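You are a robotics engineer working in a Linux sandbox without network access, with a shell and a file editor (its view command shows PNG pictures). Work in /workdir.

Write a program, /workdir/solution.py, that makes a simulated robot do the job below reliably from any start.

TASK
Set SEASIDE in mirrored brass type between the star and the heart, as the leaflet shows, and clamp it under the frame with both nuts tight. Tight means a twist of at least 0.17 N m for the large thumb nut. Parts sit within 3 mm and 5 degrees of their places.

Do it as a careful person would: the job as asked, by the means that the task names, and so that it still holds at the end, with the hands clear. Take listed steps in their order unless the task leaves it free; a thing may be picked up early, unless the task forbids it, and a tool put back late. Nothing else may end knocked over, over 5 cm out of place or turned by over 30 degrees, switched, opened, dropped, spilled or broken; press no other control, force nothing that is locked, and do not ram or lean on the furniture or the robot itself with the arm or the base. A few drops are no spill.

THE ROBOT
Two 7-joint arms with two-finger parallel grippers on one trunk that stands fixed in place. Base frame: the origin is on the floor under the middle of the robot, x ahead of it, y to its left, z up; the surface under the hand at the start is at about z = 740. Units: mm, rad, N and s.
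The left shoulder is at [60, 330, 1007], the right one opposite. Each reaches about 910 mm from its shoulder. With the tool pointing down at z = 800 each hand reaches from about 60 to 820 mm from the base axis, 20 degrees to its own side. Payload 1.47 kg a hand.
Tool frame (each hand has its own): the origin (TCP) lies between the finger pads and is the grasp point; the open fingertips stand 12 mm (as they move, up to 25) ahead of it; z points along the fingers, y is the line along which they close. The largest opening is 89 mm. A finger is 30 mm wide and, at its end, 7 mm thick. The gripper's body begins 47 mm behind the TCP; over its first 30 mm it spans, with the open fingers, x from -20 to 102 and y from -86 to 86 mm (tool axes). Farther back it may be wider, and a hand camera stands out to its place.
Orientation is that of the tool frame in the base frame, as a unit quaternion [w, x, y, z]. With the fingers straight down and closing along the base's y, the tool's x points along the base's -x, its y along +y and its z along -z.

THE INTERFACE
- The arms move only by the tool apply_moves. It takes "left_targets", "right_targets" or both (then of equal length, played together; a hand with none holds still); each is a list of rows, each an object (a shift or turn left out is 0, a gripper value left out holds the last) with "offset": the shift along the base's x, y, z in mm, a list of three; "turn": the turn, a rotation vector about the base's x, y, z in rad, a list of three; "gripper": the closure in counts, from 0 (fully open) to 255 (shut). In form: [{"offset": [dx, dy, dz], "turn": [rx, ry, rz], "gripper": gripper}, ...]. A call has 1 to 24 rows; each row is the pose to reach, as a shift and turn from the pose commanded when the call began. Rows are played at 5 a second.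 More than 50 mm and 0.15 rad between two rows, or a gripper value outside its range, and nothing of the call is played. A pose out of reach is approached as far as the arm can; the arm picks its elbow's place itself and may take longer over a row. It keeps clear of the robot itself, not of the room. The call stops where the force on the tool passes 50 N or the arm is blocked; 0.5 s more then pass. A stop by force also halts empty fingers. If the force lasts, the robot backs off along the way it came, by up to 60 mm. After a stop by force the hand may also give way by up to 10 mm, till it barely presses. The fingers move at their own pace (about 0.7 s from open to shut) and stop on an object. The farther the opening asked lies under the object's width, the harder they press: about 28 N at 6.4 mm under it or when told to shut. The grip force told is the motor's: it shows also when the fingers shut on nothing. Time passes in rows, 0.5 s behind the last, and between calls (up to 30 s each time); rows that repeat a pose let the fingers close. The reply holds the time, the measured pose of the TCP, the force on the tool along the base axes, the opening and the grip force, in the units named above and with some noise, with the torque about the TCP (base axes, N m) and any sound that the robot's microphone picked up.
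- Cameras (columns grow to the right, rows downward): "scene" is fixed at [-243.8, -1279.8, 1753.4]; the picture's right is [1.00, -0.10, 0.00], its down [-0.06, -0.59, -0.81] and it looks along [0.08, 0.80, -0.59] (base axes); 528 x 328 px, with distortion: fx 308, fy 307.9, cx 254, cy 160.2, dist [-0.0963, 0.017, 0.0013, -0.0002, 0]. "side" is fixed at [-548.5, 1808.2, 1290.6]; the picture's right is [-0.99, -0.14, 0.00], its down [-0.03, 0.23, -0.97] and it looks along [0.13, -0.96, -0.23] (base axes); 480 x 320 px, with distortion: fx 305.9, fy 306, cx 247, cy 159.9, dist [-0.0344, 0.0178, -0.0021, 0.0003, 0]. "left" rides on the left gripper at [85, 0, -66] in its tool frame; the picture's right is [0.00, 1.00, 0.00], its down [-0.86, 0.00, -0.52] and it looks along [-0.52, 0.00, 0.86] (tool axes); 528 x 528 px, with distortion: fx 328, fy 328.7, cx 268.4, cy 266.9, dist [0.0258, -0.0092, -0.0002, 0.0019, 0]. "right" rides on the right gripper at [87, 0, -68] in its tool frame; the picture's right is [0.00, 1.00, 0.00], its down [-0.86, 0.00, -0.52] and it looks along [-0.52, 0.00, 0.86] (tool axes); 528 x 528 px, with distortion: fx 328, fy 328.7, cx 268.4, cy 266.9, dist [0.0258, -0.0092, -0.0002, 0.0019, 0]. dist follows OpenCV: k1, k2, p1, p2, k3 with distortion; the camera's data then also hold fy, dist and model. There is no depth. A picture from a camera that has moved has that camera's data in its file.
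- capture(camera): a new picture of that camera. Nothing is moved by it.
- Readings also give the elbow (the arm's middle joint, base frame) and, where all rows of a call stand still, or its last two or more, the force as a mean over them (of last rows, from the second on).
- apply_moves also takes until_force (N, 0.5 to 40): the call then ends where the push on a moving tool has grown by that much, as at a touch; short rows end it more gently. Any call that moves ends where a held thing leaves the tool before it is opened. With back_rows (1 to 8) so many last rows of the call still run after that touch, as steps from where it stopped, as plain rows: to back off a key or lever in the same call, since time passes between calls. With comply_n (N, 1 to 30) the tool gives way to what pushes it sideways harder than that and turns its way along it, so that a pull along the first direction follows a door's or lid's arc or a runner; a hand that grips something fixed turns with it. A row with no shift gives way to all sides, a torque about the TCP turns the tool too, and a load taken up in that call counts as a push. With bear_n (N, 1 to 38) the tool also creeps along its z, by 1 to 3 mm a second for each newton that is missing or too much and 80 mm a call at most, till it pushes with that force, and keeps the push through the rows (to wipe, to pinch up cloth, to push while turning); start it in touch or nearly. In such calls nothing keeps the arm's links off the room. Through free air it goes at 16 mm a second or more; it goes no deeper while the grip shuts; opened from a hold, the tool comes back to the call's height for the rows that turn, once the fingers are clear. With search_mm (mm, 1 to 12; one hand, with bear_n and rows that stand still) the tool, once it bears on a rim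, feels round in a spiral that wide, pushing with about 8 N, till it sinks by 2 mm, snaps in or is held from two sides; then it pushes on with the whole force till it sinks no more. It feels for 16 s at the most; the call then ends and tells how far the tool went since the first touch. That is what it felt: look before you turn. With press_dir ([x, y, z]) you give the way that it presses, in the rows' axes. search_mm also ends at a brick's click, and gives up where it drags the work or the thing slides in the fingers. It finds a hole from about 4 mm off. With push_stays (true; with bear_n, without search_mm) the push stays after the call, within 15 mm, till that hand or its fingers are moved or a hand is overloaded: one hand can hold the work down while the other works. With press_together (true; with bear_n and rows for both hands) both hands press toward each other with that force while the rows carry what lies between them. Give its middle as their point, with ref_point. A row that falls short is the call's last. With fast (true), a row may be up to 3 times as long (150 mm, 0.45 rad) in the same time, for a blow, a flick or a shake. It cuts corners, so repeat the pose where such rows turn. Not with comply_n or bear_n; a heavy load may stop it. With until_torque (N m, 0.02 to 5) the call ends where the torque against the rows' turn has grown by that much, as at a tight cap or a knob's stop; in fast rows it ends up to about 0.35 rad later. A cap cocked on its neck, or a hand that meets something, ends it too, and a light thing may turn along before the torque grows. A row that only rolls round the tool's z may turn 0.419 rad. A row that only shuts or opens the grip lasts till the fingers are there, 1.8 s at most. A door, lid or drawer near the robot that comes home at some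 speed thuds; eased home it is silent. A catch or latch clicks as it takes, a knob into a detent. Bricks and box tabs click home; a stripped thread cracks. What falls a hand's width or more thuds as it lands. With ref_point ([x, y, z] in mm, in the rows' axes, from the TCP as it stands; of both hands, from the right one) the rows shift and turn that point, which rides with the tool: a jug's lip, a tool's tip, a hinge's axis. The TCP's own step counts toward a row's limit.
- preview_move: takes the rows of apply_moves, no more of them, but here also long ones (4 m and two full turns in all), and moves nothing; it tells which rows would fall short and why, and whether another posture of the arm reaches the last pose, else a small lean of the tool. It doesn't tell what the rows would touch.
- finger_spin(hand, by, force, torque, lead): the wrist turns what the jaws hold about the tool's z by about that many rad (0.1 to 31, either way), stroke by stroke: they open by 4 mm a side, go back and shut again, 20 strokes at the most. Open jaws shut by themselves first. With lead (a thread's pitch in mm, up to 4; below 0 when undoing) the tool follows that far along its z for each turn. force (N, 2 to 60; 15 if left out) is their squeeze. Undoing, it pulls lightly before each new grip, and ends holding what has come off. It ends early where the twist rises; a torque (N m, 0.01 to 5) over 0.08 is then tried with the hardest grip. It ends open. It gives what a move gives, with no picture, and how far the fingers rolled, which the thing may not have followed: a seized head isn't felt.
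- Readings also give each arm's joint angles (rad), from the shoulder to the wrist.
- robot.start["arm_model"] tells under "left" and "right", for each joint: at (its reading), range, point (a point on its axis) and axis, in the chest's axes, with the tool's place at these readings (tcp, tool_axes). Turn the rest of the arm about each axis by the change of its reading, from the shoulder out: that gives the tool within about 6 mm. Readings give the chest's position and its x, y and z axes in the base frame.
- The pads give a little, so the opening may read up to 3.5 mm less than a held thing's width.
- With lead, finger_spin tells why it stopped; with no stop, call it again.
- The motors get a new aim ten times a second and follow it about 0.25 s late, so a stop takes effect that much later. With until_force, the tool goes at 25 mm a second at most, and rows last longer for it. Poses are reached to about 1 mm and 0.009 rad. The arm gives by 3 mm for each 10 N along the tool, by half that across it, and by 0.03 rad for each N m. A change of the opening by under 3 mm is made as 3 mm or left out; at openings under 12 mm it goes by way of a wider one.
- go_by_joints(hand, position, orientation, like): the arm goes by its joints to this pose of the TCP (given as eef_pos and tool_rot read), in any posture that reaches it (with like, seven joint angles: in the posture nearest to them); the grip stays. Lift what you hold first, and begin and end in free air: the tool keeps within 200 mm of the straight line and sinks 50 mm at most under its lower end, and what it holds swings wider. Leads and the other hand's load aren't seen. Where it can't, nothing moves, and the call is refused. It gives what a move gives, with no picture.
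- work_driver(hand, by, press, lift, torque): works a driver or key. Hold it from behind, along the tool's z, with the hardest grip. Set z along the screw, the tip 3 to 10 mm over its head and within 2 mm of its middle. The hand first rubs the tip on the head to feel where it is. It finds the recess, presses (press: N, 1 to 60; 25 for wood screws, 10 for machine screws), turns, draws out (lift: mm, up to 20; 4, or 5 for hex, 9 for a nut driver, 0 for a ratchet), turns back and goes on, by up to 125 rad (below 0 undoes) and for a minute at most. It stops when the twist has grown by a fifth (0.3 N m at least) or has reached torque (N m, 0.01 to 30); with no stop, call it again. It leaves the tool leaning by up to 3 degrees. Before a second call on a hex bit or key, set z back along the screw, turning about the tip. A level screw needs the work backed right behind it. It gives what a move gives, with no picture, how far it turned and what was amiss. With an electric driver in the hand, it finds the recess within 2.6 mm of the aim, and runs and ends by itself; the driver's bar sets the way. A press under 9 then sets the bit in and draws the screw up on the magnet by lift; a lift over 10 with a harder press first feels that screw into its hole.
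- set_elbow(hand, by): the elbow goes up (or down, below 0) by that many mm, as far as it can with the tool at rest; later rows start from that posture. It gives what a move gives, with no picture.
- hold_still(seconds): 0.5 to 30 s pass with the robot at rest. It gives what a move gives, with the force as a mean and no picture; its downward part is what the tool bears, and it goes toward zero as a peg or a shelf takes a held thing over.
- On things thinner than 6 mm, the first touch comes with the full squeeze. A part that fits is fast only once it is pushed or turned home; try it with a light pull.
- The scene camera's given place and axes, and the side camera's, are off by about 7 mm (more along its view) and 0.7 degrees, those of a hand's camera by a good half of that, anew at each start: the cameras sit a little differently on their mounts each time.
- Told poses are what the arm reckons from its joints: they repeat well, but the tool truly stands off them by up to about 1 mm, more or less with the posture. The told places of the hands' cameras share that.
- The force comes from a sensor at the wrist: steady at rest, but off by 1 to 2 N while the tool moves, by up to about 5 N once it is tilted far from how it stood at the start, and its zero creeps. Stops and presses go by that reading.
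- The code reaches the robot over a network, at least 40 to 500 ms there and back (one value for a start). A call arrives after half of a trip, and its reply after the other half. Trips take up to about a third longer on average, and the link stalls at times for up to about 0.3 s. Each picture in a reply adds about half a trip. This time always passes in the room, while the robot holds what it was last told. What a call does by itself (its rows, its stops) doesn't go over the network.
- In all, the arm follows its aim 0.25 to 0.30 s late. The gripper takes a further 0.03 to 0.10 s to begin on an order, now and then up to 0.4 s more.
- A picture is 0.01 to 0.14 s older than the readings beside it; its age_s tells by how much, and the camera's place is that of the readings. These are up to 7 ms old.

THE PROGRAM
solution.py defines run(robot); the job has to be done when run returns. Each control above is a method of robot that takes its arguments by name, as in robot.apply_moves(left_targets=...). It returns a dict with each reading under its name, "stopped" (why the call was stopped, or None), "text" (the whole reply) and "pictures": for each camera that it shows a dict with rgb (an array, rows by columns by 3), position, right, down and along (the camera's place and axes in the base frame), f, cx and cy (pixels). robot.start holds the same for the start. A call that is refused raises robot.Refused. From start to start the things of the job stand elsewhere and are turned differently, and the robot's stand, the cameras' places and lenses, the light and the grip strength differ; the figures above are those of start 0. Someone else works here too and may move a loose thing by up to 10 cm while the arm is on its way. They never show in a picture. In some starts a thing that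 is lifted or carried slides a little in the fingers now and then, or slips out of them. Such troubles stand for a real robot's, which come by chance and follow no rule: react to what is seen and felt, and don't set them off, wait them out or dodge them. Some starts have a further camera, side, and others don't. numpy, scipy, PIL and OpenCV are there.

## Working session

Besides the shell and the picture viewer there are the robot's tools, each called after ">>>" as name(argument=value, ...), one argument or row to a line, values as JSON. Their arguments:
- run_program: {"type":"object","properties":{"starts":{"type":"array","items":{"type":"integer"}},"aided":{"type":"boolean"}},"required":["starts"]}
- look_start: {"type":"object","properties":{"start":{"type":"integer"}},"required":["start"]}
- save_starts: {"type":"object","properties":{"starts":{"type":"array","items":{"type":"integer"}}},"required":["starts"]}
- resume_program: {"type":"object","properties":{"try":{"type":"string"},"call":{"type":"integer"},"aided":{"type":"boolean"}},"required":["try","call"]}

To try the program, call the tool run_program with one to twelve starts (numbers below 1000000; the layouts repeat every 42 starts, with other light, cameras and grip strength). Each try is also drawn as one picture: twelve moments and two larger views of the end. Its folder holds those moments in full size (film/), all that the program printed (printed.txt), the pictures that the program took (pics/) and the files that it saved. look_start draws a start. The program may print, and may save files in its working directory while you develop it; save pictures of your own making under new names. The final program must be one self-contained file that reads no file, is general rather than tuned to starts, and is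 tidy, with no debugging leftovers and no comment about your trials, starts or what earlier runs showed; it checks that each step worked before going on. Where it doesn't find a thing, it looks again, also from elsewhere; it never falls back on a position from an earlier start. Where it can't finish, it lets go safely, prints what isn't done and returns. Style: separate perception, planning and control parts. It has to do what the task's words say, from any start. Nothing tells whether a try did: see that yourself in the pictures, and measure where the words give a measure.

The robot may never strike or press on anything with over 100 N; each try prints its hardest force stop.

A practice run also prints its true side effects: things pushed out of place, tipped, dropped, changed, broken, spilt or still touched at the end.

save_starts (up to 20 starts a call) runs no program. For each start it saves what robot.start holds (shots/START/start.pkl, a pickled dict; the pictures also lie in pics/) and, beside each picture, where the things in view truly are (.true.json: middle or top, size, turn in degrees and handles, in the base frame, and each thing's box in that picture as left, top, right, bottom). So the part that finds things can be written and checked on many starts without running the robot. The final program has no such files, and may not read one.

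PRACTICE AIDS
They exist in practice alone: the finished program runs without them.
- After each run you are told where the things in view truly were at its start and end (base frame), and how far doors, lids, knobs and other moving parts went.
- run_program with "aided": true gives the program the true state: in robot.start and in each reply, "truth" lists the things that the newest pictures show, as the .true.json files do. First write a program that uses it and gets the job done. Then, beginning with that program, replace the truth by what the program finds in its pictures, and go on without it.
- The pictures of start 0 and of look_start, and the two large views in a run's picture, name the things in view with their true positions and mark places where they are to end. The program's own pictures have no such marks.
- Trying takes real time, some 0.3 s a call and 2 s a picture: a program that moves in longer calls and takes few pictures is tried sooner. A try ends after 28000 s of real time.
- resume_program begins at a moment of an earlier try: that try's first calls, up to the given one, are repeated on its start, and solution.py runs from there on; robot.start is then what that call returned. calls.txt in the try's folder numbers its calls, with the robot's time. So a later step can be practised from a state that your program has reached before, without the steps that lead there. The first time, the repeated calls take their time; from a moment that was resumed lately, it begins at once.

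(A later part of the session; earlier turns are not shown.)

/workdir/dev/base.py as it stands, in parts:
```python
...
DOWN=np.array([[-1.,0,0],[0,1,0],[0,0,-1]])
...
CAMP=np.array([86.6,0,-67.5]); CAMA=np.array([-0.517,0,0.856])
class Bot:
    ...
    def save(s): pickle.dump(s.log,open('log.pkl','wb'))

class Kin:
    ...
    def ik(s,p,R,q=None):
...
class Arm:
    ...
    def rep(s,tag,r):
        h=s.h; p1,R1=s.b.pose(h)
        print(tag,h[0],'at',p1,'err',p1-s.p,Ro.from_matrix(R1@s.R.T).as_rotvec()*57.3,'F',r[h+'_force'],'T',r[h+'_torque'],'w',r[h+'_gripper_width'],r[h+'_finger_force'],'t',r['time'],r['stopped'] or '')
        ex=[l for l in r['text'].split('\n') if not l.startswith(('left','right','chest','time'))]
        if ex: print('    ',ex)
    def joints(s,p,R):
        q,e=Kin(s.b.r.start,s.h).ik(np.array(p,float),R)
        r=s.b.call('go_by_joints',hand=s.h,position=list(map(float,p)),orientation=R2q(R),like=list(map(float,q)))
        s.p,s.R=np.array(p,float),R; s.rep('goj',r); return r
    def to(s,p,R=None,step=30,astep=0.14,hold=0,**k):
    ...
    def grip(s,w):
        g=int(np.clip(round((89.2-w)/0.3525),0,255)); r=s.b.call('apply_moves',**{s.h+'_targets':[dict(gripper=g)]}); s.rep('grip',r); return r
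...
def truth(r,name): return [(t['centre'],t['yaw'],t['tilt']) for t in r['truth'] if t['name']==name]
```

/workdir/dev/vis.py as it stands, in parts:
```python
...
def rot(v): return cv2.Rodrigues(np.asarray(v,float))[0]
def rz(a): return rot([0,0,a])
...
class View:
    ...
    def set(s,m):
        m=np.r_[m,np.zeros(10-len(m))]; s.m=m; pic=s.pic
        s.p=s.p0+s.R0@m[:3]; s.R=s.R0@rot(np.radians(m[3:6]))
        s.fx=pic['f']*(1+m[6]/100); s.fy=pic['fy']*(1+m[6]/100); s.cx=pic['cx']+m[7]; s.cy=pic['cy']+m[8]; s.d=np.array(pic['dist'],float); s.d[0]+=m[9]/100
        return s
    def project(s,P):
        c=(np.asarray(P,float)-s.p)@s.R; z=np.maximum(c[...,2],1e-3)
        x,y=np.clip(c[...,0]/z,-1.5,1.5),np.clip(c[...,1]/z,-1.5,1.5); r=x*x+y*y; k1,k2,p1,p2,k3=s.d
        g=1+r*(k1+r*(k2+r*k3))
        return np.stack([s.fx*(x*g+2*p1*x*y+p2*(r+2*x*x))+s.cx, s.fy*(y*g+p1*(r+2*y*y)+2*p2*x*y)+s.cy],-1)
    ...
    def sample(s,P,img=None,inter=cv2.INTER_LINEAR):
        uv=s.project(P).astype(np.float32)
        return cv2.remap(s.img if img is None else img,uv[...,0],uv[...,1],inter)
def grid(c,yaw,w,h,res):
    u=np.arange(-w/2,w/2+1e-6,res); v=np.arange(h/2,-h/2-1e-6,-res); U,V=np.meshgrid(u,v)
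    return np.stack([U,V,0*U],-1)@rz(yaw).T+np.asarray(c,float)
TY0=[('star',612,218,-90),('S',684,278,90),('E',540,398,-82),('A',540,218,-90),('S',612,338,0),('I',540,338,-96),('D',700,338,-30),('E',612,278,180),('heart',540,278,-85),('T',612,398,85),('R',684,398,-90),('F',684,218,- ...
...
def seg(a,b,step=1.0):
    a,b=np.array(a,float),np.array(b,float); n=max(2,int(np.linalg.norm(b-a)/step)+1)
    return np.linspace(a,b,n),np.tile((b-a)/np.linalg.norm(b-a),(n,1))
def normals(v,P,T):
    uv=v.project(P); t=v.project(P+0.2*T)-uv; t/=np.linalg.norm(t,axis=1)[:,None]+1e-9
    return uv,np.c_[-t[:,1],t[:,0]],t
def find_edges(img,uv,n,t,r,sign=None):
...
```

View /tmp/a.png

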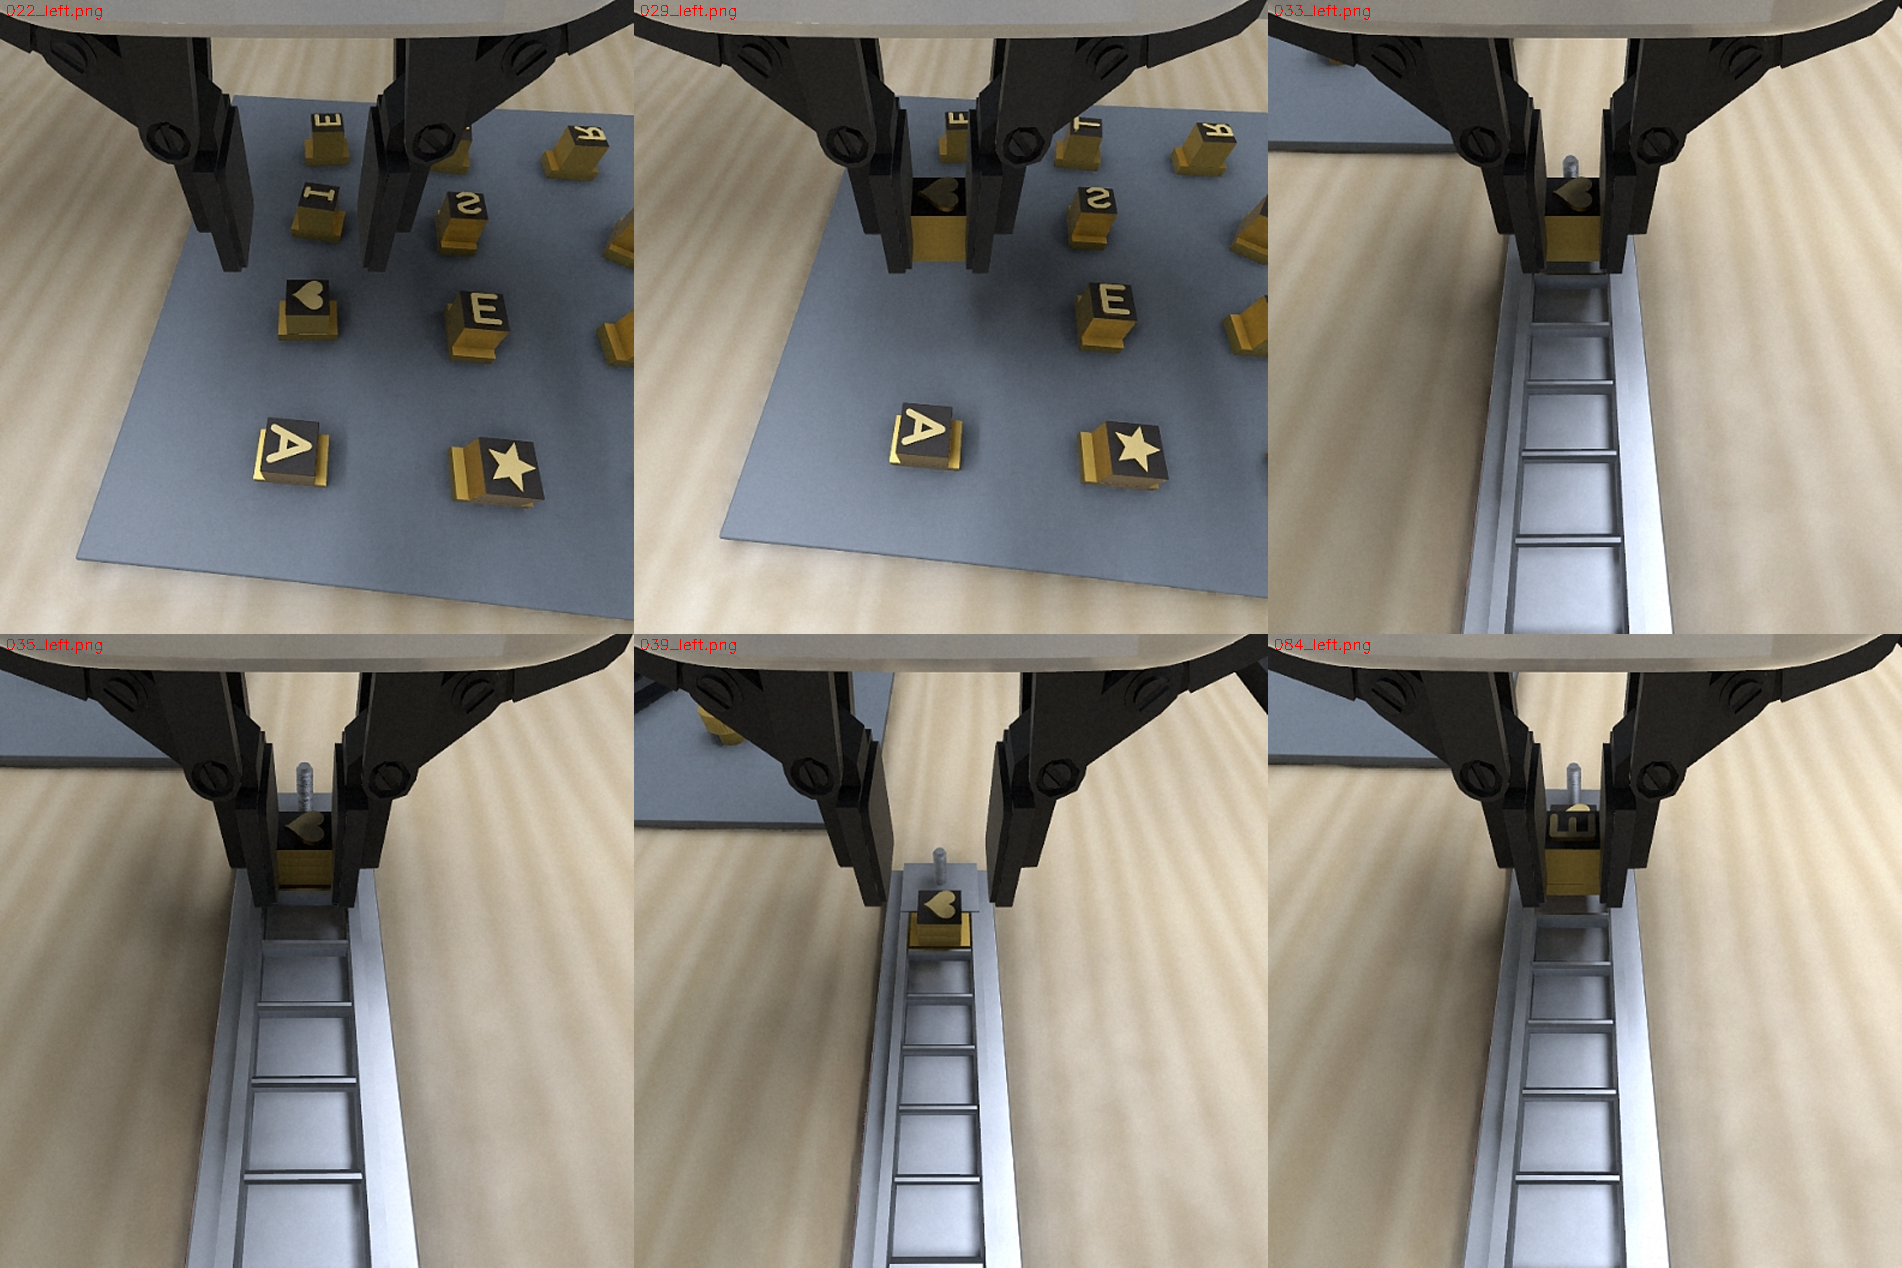

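```bash
cd /workdir/dev && cat > t6.py <<'E'
from vis import *
L=pickle.load(open('/workdir/runs/006_start0/log.pkl','rb'))
V=[View(r['pictures']['left']) for r in L if 'left' in r['pictures']]
x,obs=pickle.load(open('cal1.pkl','rb')); d=x[46:].reshape(-1,6); X=x[10:46].reshape(12,3)
for i,v in enumerate(V):
    v.set(x[:10]); v.p=v.p+d[i,:3]; v.R=rot(np.radians(d[i,3:]))@v.R
out=[];raw={}
for k,(n,xx,yy,a) in enumerate(TY0):
    if k in (2,): continue
    ims=[]
    for i in obs[obs[:,1]==k,0].astype(int):
        ims.append(V[i].sample(grid([xx+0.4,yy,X[k,2]],np.radians(a),24,24,0.06),inter=cv2.INTER_CUBIC))
    I=np.mean(ims,0); raw[k]=I; I=np.clip(I*1.2,0,255).astype(np.uint8)
    for g in range(-10,11,2):
        p=int((g+12)/0.06)
        for q in range(-10,11,2): cv2.circle(I,(p,int((q+12)/0.06)),1 if g or q else 3,(255,0,0),-1)
    out.append(I)
out.append(out[0]*0)
pickle.dump(raw,open('glyphs.pkl','wb'))
cv2.imwrite('/tmp/a.png',np.vstack([np.hstack(out[i:i+4]) for i in (0,4,8)])[...,::-1])
E
python3 t6.py
```

```text
(no output)
```

View /tmp/a.png

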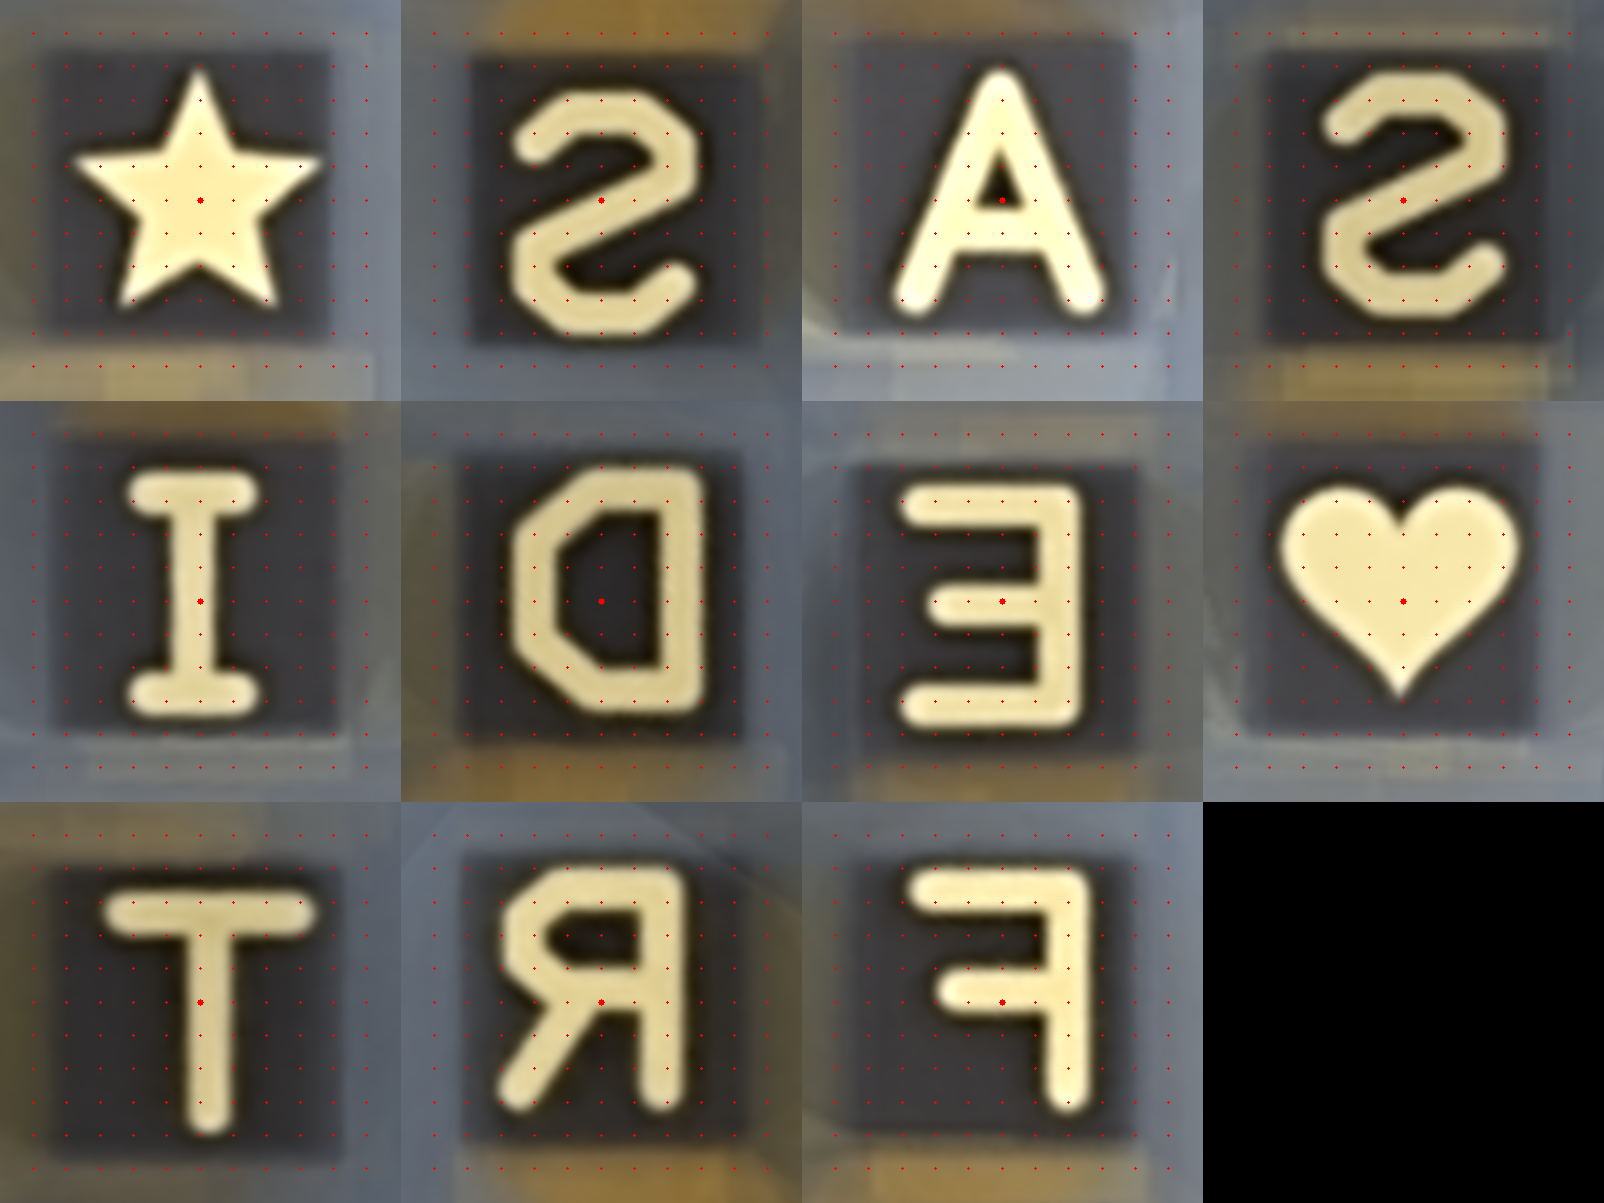

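```bash
cd /workdir/dev && cat > t7.py <<'E'
from vis import *
raw=pickle.load(open('glyphs.pkl','rb'))
u=np.arange(-12,12.001,0.06)[::3]; U,Vv=np.meshgrid(u,-u)
def sd(lines,x,y):
    d=np.full(x.shape,99.)
    for l in lines:
        l=np.array(l,float)
        for a,b in zip(l[:-1],l[1:]):
            e=b-a; t=np.clip(((x-a[0])*e[0]+(y-a[1])*e[1])/(e@e),0,1); d=np.minimum(d,np.hypot(x-a[0]-t*e[0],y-a[1]-t*e[1]))
    return d
from matplotlib.path import Path
E
python3 -c "import matplotlib" 2>&1; sed -i '$ d' t7.py; cat >> t7.py <<'E'
def poly(P,x,y):
    P=np.array(P); d=sd([np.vstack([P,P[:1]])],x,y); ins=np.zeros(x.shape,bool)
    for a,b in zip(P,np.roll(P,-1,0)):
        if a[1]!=b[1]: ins^=((a[1]>y)!=(b[1]>y))&(x<(b[0]-a[0])*(y-a[1])/(b[1]-a[1])+a[0])
    return np.where(ins,-d,d)
t=np.linspace(0,2*np.pi,40,endpoint=False)
G={'S':(lambda p,x,y:sd([[(-p[0],p[1]),(-p[2],p[3]),(p[2],p[3]),(p[0],p[1]),(p[0],p[4]),(-p[0],-p[4]),(-p[0],-p[1]),(-p[2],-p[3]),(p[2],-p[3]),(p[0],-p[1])]],x,y)-p[5],[4.2,4.2,2,6,1.8,1.3]),
'E':(lambda p,x,y:sd([[(-p[0],p[1]),(p[0],p[1]),(p[0],-p[1]),(-p[0],-p[1])],[(p[0],0),(-p[2],0)]],x,y)-p[3],[4,6,2.4,1.3]),
'F':(lambda p,x,y:sd([[(-p[0],p[1]),(p[0],p[1]),(p[0],-p[1])],[(p[0],0),(-p[2],0)]],x,y)-p[3],[4,6,2.4,1.3]),
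'I':(lambda p,x,y:sd([[(-p[0],p[1]),(p[0],p[1])],[(0,p[1]),(0,-p[1])],[(p[0],-p[1]),(-p[0],-p[1])]],x,y)-p[2],[2.6,6,1.3]),
'T':(lambda p,x,y:sd([[(-p[0],p[1]),(p[0],p[1])],[(0,p[1]),(0,-p[1])]],x,y)-p[2],[5,6,1.3]),
'A':(lambda p,x,y:sd([[(-p[0],-p[1]),(0,p[1]),(p[0],-p[1])],[(-3,p[2]),(3,p[2])]],x,y)-p[3],[5,6,-2.3,1.3]),
'D':(lambda p,x,y:sd([[(p[0],p[1]),(p[0],-p[1]),(p[2],-p[1]),(-p[0],-p[3]),(-p[0],p[3]),(p[2],p[1]),(p[0],p[1])]],x,y)-p[4],[4.4,6,-0.8,3,1.3]),
'R':(lambda p,x,y:sd([[(p[0],-p[1]),(p[0],p[1]),(p[2],p[1]),(-p[0],p[3]),(-p[0],p[4]),(p[2],0),(p[0],0)],[(p[5],0),(-p[0],-p[1])]],x,y)-p[6],[4.2,6,-1.6,4.2,1.8,0,1.3]),
'star':(lambda p,x,y:poly([(p[k%2]*np.sin(k*np.pi/5),p[k%2]*np.cos(k*np.pi/5)) for k in range(10)],x,y),[8.2,3.6]),
'heart':(lambda p,x,y:poly(np.c_[p[0]*16*np.sin(t)**3,p[1]*(13*np.cos(t)-5*np.cos(2*t)-2*np.cos(3*t)-np.cos(4*t))],x,y)-p[2],[0.44,0.44,0.])}
L=pickle.load(open('/workdir/runs/006_start0/log.pkl','rb'))
V=[View(r['pictures']['left']) for r in L if 'left' in r['pictures']]
x,obs=pickle.load(open('cal1.pkl','rb')); d=x[46:].reshape(-1,6); X=x[10:46].reshape(12,3)
for i,v in enumerate(V):
    v.set(x[:10]); v.p=v.p+d[i,:3]; v.R=rot(np.radians(d[i,3:]))@v.R
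for k,I in raw.items():
    n,xx,yy,a=TY0[k]; f,p0=G[n]; g=I[::3,::3,1]; 
    def res(q):
        c,s=np.cos(q[2]),np.sin(q[2]); x_,y_=U-q[0],Vv-q[1]; x_,y_=c*x_+s*y_,-s*x_+c*y_
        D=f(q[3:],x_,y_); M=1/(1+np.exp(np.clip(D/0.13,-30,30))); m=(np.abs(U)<7.8)&(np.abs(Vv)<7.8)
        A=np.c_[M[m],np.ones(m.sum())]; return A@np.linalg.lstsq(A,g[m],rcond=None)[0]-g[m]
    s=least_squares(res,np.r_[0,0,0,p0],diff_step=None,x_scale=1,jac='3-point'); q=s.x
    # body: dark face edges in all views
    c0=np.array([xx+0.4,yy,X[k,2]])+rz(np.radians(a))@[q[0],q[1],0]; R=rz(np.radians(a)+q[2])
    def face(p):
        P=[];T=[];S=[]
        for A,B,N in (((p[0],-6,p[4]),(p[0],6,p[4]),(-1,0,0)),((p[1],-6,p[4]),(p[1],6,p[4]),(1,0,0)),((-6,p[2],p[4]),(6,p[2],p[4]),(0,-1,0)),((-6,p[3],p[4]),(6,p[3],p[4]),(0,1,0))):
            pp,tt=seg(A,B); P.append(pp@R.T+c0);T.append(tt@R.T);S.append(np.tile(R@N,(len(pp),1)))
        return np.vstack(P),np.vstack(T),np.vstack(S)
    p=np.array([9,-9,9,-9,-1.2])
    for it in range(2):
        M=[]
        for i in obs[obs[:,1]==k,0].astype(int):
            v=V[i]; P,T,S=face(p); uv,nn,tt=normals(v,P,T); sg=-np.sign(((v.project(P+0.2*S)-uv)*nn).sum(1))
            o,b=find_edges(v.img[...,1].copy(),uv,nn,tt,1.5,sg); M.append((v,uv+o[:,None]*nn,nn,(b>8)&(b<60)))
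        p=least_squares(lambda p:np.concatenate([(((v.project(face(p)[0])-e)*nn).sum(1))[ok] for v,e,nn,ok in M]),p,loss='cauchy',f_scale=0.3).x
    print(n,q[:2],round(np.degrees(q[2]),2),q[3:],round(s.fun.std(),1),'face',p,'c',round((p[0]+p[1])/2,2),round((p[2]+p[3])/2,2))
E
python3 t7.py
```

```text
Traceback (most recent call last):
  File "<string>", line 1, in <module>
    import matplotlib
ModuleNotFoundError: No module named 'matplotlib'
star [-0.11 -0.02] -0.14 [7.92 3.64] 7.9 face [ 8.8  -8.88  9.67 -8.38 -1.82] c -0.04 0.64
S [ 0.18 -0.79] -0.27 [4.2  4.23 1.98 6.03 2.02 1.23] 6.1 face [ 8.9  -8.78  8.96 -9.04 -1.79] c 0.06 -0.04
A [-0.16  0.47] 0.01 [ 5.01  6.   -2.24  1.21] 9.2 face [ 8.81 -8.93  9.13 -9.02 -1.89] c -0.06 0.06
S [0.67 0.37] -0.14 [4.2  4.23 1.98 6.02 2.   1.23] 5.5 face [ 8.83 -8.8   9.01 -9.03 -1.64] c 0.01 -0.01
I [-0.44  0.46] -0.02 [2.56 6.02 1.23] 5.2 face [ 8.8  -8.85  9.09 -8.98 -1.78] c -0.02 0.06
D [0.39 0.71] 0.07 [ 4.41  6.02 -0.81  3.    1.23] 5.1 face [ 8.96 -8.61  8.98 -8.99 -1.68] c 0.17 -0.01
E [-0.71 -0.23] -0.02 [4.12 6.01 2.52 1.21] 6.6 face [ 8.89 -8.81  8.99 -9.08 -1.66] c 0.04 -0.04
heart [-0.22  1.51] -0.0 [0.44 0.43 0.11] 6.6 face [ 8.82 -8.91  8.13 -9.96 -1.75] c -0.05 -0.92
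T [ 0.56 -0.64] -0.13 [4.99 5.98 1.24] 6.0 face [ 8.79 -8.84  8.95 -9.05 -1.68] c -0.03 -0.05
R [-0.59  0.84] -0.54 [ 4.19  5.97 -1.91  4.08  1.91 -0.37  1.24] 7.8 face [ 8.96 -8.67  9.04 -8.97 -1.76] c 0.14 0.04
F [-0.17  0.73] -0.02 [4.1  6.   2.45 1.22] 7.3 face [ 8.88 -8.84  9.12 -8.99 -1.71] c 0.02 0.07
```

```bash
cd /workdir/dev && cat > t8.py <<'E'
from vis import *
L=pickle.load(open('/workdir/runs/006_start0/log.pkl','rb'))
m=np.array([0.6,0,-1.03,-0.93,0.6,-0.3])
RV=[View(r['pictures']['right'],m) for r in L if 'right' in r['pictures']][:12]
names='bx by bz rx ry rz pitch px py cx cy fz'.split()
p0=np.array([126,26,14.5,124,18,20.5,21.2,9.4,13.4,10.0,14.0,14.0])
def model(p):
    bx,by,bz,rx,ry,rz_,pitch,px,py,cx,cy,fz=p; E=[]
    # a,b,inward(bright side),needs-facing normal, kind
    for s in(-1,1):
        E+=[((-118,s*by,bz),(118,s*by,bz),(0,-s,0),None,0,80),((s*bx,-24,bz),(s*bx,24,bz),(-s,0,0),None,1,24)]
        E+=[((-120,s*ry,rz_),(120,s*ry,rz_),(0,-s,0),(0,s,0),2,80),((-120,s*ry,fz),(120,s*ry,fz),(0,s,0),(0,s,0),3,80)]
        E+=[((s*rx,-16,rz_),(s*rx,16,rz_),(-s,0,0),(s,0,0),4,16)]
        for k in range(9):
            c=(k-4)*pitch
            E+=[((c+s*px,-11,fz),(c+s*px,11,fz),(-s,0,0),(-s,0,0),5,11),((c+s*cx,-11,rz_),(c+s*cx,11,rz_),(s,0,0),(-s,0,0),6,11)]
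            E+=[((c-7,s*py,fz),(c+7,s*py,fz),(0,-s,0),(0,-s,0),7,7),((c-7,s*cy,rz_),(c+7,s*cy,rz_),(0,s,0),(0,-s,0),8,7)]
    P=np.vstack([np.linspace(a,b,n) for a,b,_,_,_,n in E]); rep=lambda f:np.repeat(np.array([f(e) for e in E],float),[e[5] for e in E],0)
    T=rep(lambda e:np.subtract(e[1],e[0])); T/=np.linalg.norm(T,axis=1)[:,None]
    return P,T,rep(lambda e:e[2]),rep(lambda e:e[3] or (0,0,0)),rep(lambda e:e[4]).astype(int)
def unpack(x): return x[:6],x[6:9],x[9:21],x[21:].reshape(-1,3)
def world(P,h): return P@rz(np.radians(h[2])).T+[h[0],h[1],740]
x=np.r_[m,599,30,44,p0,np.zeros(3*len(RV))]
for it,r in enumerate((2.5,2,1.5,1.5,1.2)):
    m,h,p,d=unpack(x); P,T,S,N,K=model(p); R=rz(np.radians(h[2])); W=world(P,h); M=[]
    for i,v in enumerate(RV):
        v.set(m); v.p=v.p+d[i]; uv,n,t=normals(v,W,T@R.T); sg=np.sign(((v.project(W+0.2*S@R.T)-uv)*n).sum(1))
        e=v.p-W; e/=np.linalg.norm(e,axis=1)[:,None]; f=(e*(N@R.T)).sum(1)
        ok=((f>0.2)|(K<2))&(uv.min(1)>8)&(uv[:,0]<520)&((uv[:,1]<315)|(np.abs(uv[:,0]-264)<100))&(e[:,2]>0.35)
        o,b=find_edges(v.img.mean(-1),uv,n,t,r,sg); o2,b2=find_edges(v.img[...,2]-v.img[...,0],uv,n,t,r,sg)
        o=np.where(K<2,o2,o); b=np.where(K<2,b2,b); ok&=b>6
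        M.append((ok,(uv+o[:,None]*n)[ok],n[ok]))
    def res(x,split=False):
        m,h,p,d=unpack(x); W=world(model(p)[0],h); o=[]
        for i,(v,(ok,e,n)) in enumerate(zip(RV,M)):
            v.set(m); v.p=v.p+d[i]; o.append(((v.project(W[ok])-e)*n).sum(1))
        return o if split else np.r_[np.concatenate(o),d.ravel()*10]
    x=least_squares(res,x,loss='soft_l1',f_scale=0.4,max_nfev=12).x
m,h,p,d=unpack(x); print(m,h); print(dict(zip(names,p.round(2).tolist()))); print(d.std(0))
o=np.concatenate(res(x,True)); KK=np.concatenate([K[ok] for ok,_,_ in M])
for k in range(9): print(k,(KK==k).sum(),np.median(np.abs(o[KK==k])).round(2))
pickle.dump(x,open('cal2.pkl','wb'))
E
time python3 t8.py
```

```text
[ 1.21  1.42 -2.69 -0.42  0.21 -0.26] [599.84  30.24  43.85]
{'bx': 127.74, 'by': 25.79, 'bz': 13.39, 'rx': 124.07, 'ry': 17.61, 'rz': 19.7, 'pitch': 21.19, 'px': 8.78, 'py': 13.8, 'cx': 9.66, 'cy': 14.7, 'fz': 13.12}
[0.53 0.34 0.58]
0 1469 0.32
1 314 0.62
2 378 0.23
3 368 0.2
4 16 0.07
5 682 0.23
6 687 0.33
7 374 0.23
8 454 0.51
real	0m6.079s
user	0m8.766s
sys	0m0.280s
```

```bash
cd /workdir && cat > dev/e4.py <<'E'
def run(robot):
    b=Bot(robot); D=np.radians
    L,R=Arm(b,'left'),Arm(b,'right')
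    Ry=lambda a: rz(D(a))@DOWN
    T={}
    def keep(r):
        for t in r['truth']:
            if 'size' in t: T[(t['name'],tuple(t['centre']))]=t
    keep(robot.start)
    def snap(a,tag):
        r=a.snap(); b.log[-1]['tag']=tag; keep(r); return r
    L.joints([500,230,1050],ry(-0.2)@DOWN); snap(L,'over')
    R.joints([500,-230,1050],ry(-0.2)@DOWN); snap(R,'over')
    R.joints([350,-450,1000],Ry(-50))
    L.joints([500,60,1050],ry(-0.2)@DOWN); snap(L,'over')
    ty=np.array([k[1] for k in T if k[0].endswith(' type')],float); c=ty.mean(0); c[2]=772
    def look(a,t,dist,Rr,tag):
        p=np.array(t,float)-Rr@(CAMP+(CAMA*np.cos(0.2)+np.array([0.856,0,0.517])*np.sin(0.2))*dist)
        if Kin(robot.start,a.h).ik(p,Rr)[1]<1:
            try: a.joints(p,Rr); snap(a,tag)
            except robot.Refused as e: print(e)
    for yaw,tilt,dist in [(45,0,260),(90,0,200),(180,0,260),(225,0,200),(270,0,260),(300,-20,240),(90,-20,240)]:
        look(L,c-[20,0,0],dist,rz(D(yaw))@ry(D(tilt))@DOWN,'cal')
    L.joints([350,480,1000],Ry(50))
    c=ty[np.argmin(np.linalg.norm(ty[:,:2]-[60,-330],axis=1))].copy(); c[2]=772
    for yaw,tilt,dist in [(0,-20,260),(-60,0,240),(-100,0,200),(-140,15,220),(-180,15,200),(-270,0,240),(-280,-20,240),(20,-10,220)]:
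        look(R,c+[10,10,0],dist,rz(D(yaw))@ry(D(tilt))@DOWN,'cal')
    H=[t for k,t in T.items() if k[0]=='type holder'][0]; c=np.array(H['centre']); yaw=H['yaw']
    az=np.degrees(np.arctan2(c[1]+330,c[0]-60))
    y0=[y for y in yaw+180*np.arange(-4,3) if az-280<=y<az-100][0]
    y1=-90 if abs(y0+90)<90 else -270
    if np.hypot(c[0]-60,c[1]+330)<712:
        R.joints([c[0],c[1],860],Ry(y0)); snap(R,'holder'); R.grip(70)
        R.to([c[0],c[1],765]); R.grip(0)
        fr=[t for k,t in T.items() if k[0]=='clamp frame'][0]['centre']
        yg=(fr[1]+ty[:,1].min()+100)/2
        n=4
        for i in range(n): R.to([c[0]+(400-c[0])*(i+1)/n,c[1]+(yg-c[1])*(i+1)/n,765],step=12)
        for i in range(2): R.to(R.p,Ry(y0+(y1-y0)*(i+1)/2),astep=0.06)
        R.grip(70); R.by([0,0,90]); R.grip(89); print('want',400,yg,y1,truth(snap(R,'work'),'type holder'))
    b.log.append(dict(tag='truth',things=list(T.values())))
    b.save()
E
cat dev/base.py dev/e4.py > solution.py
```

```text
(no output)
```

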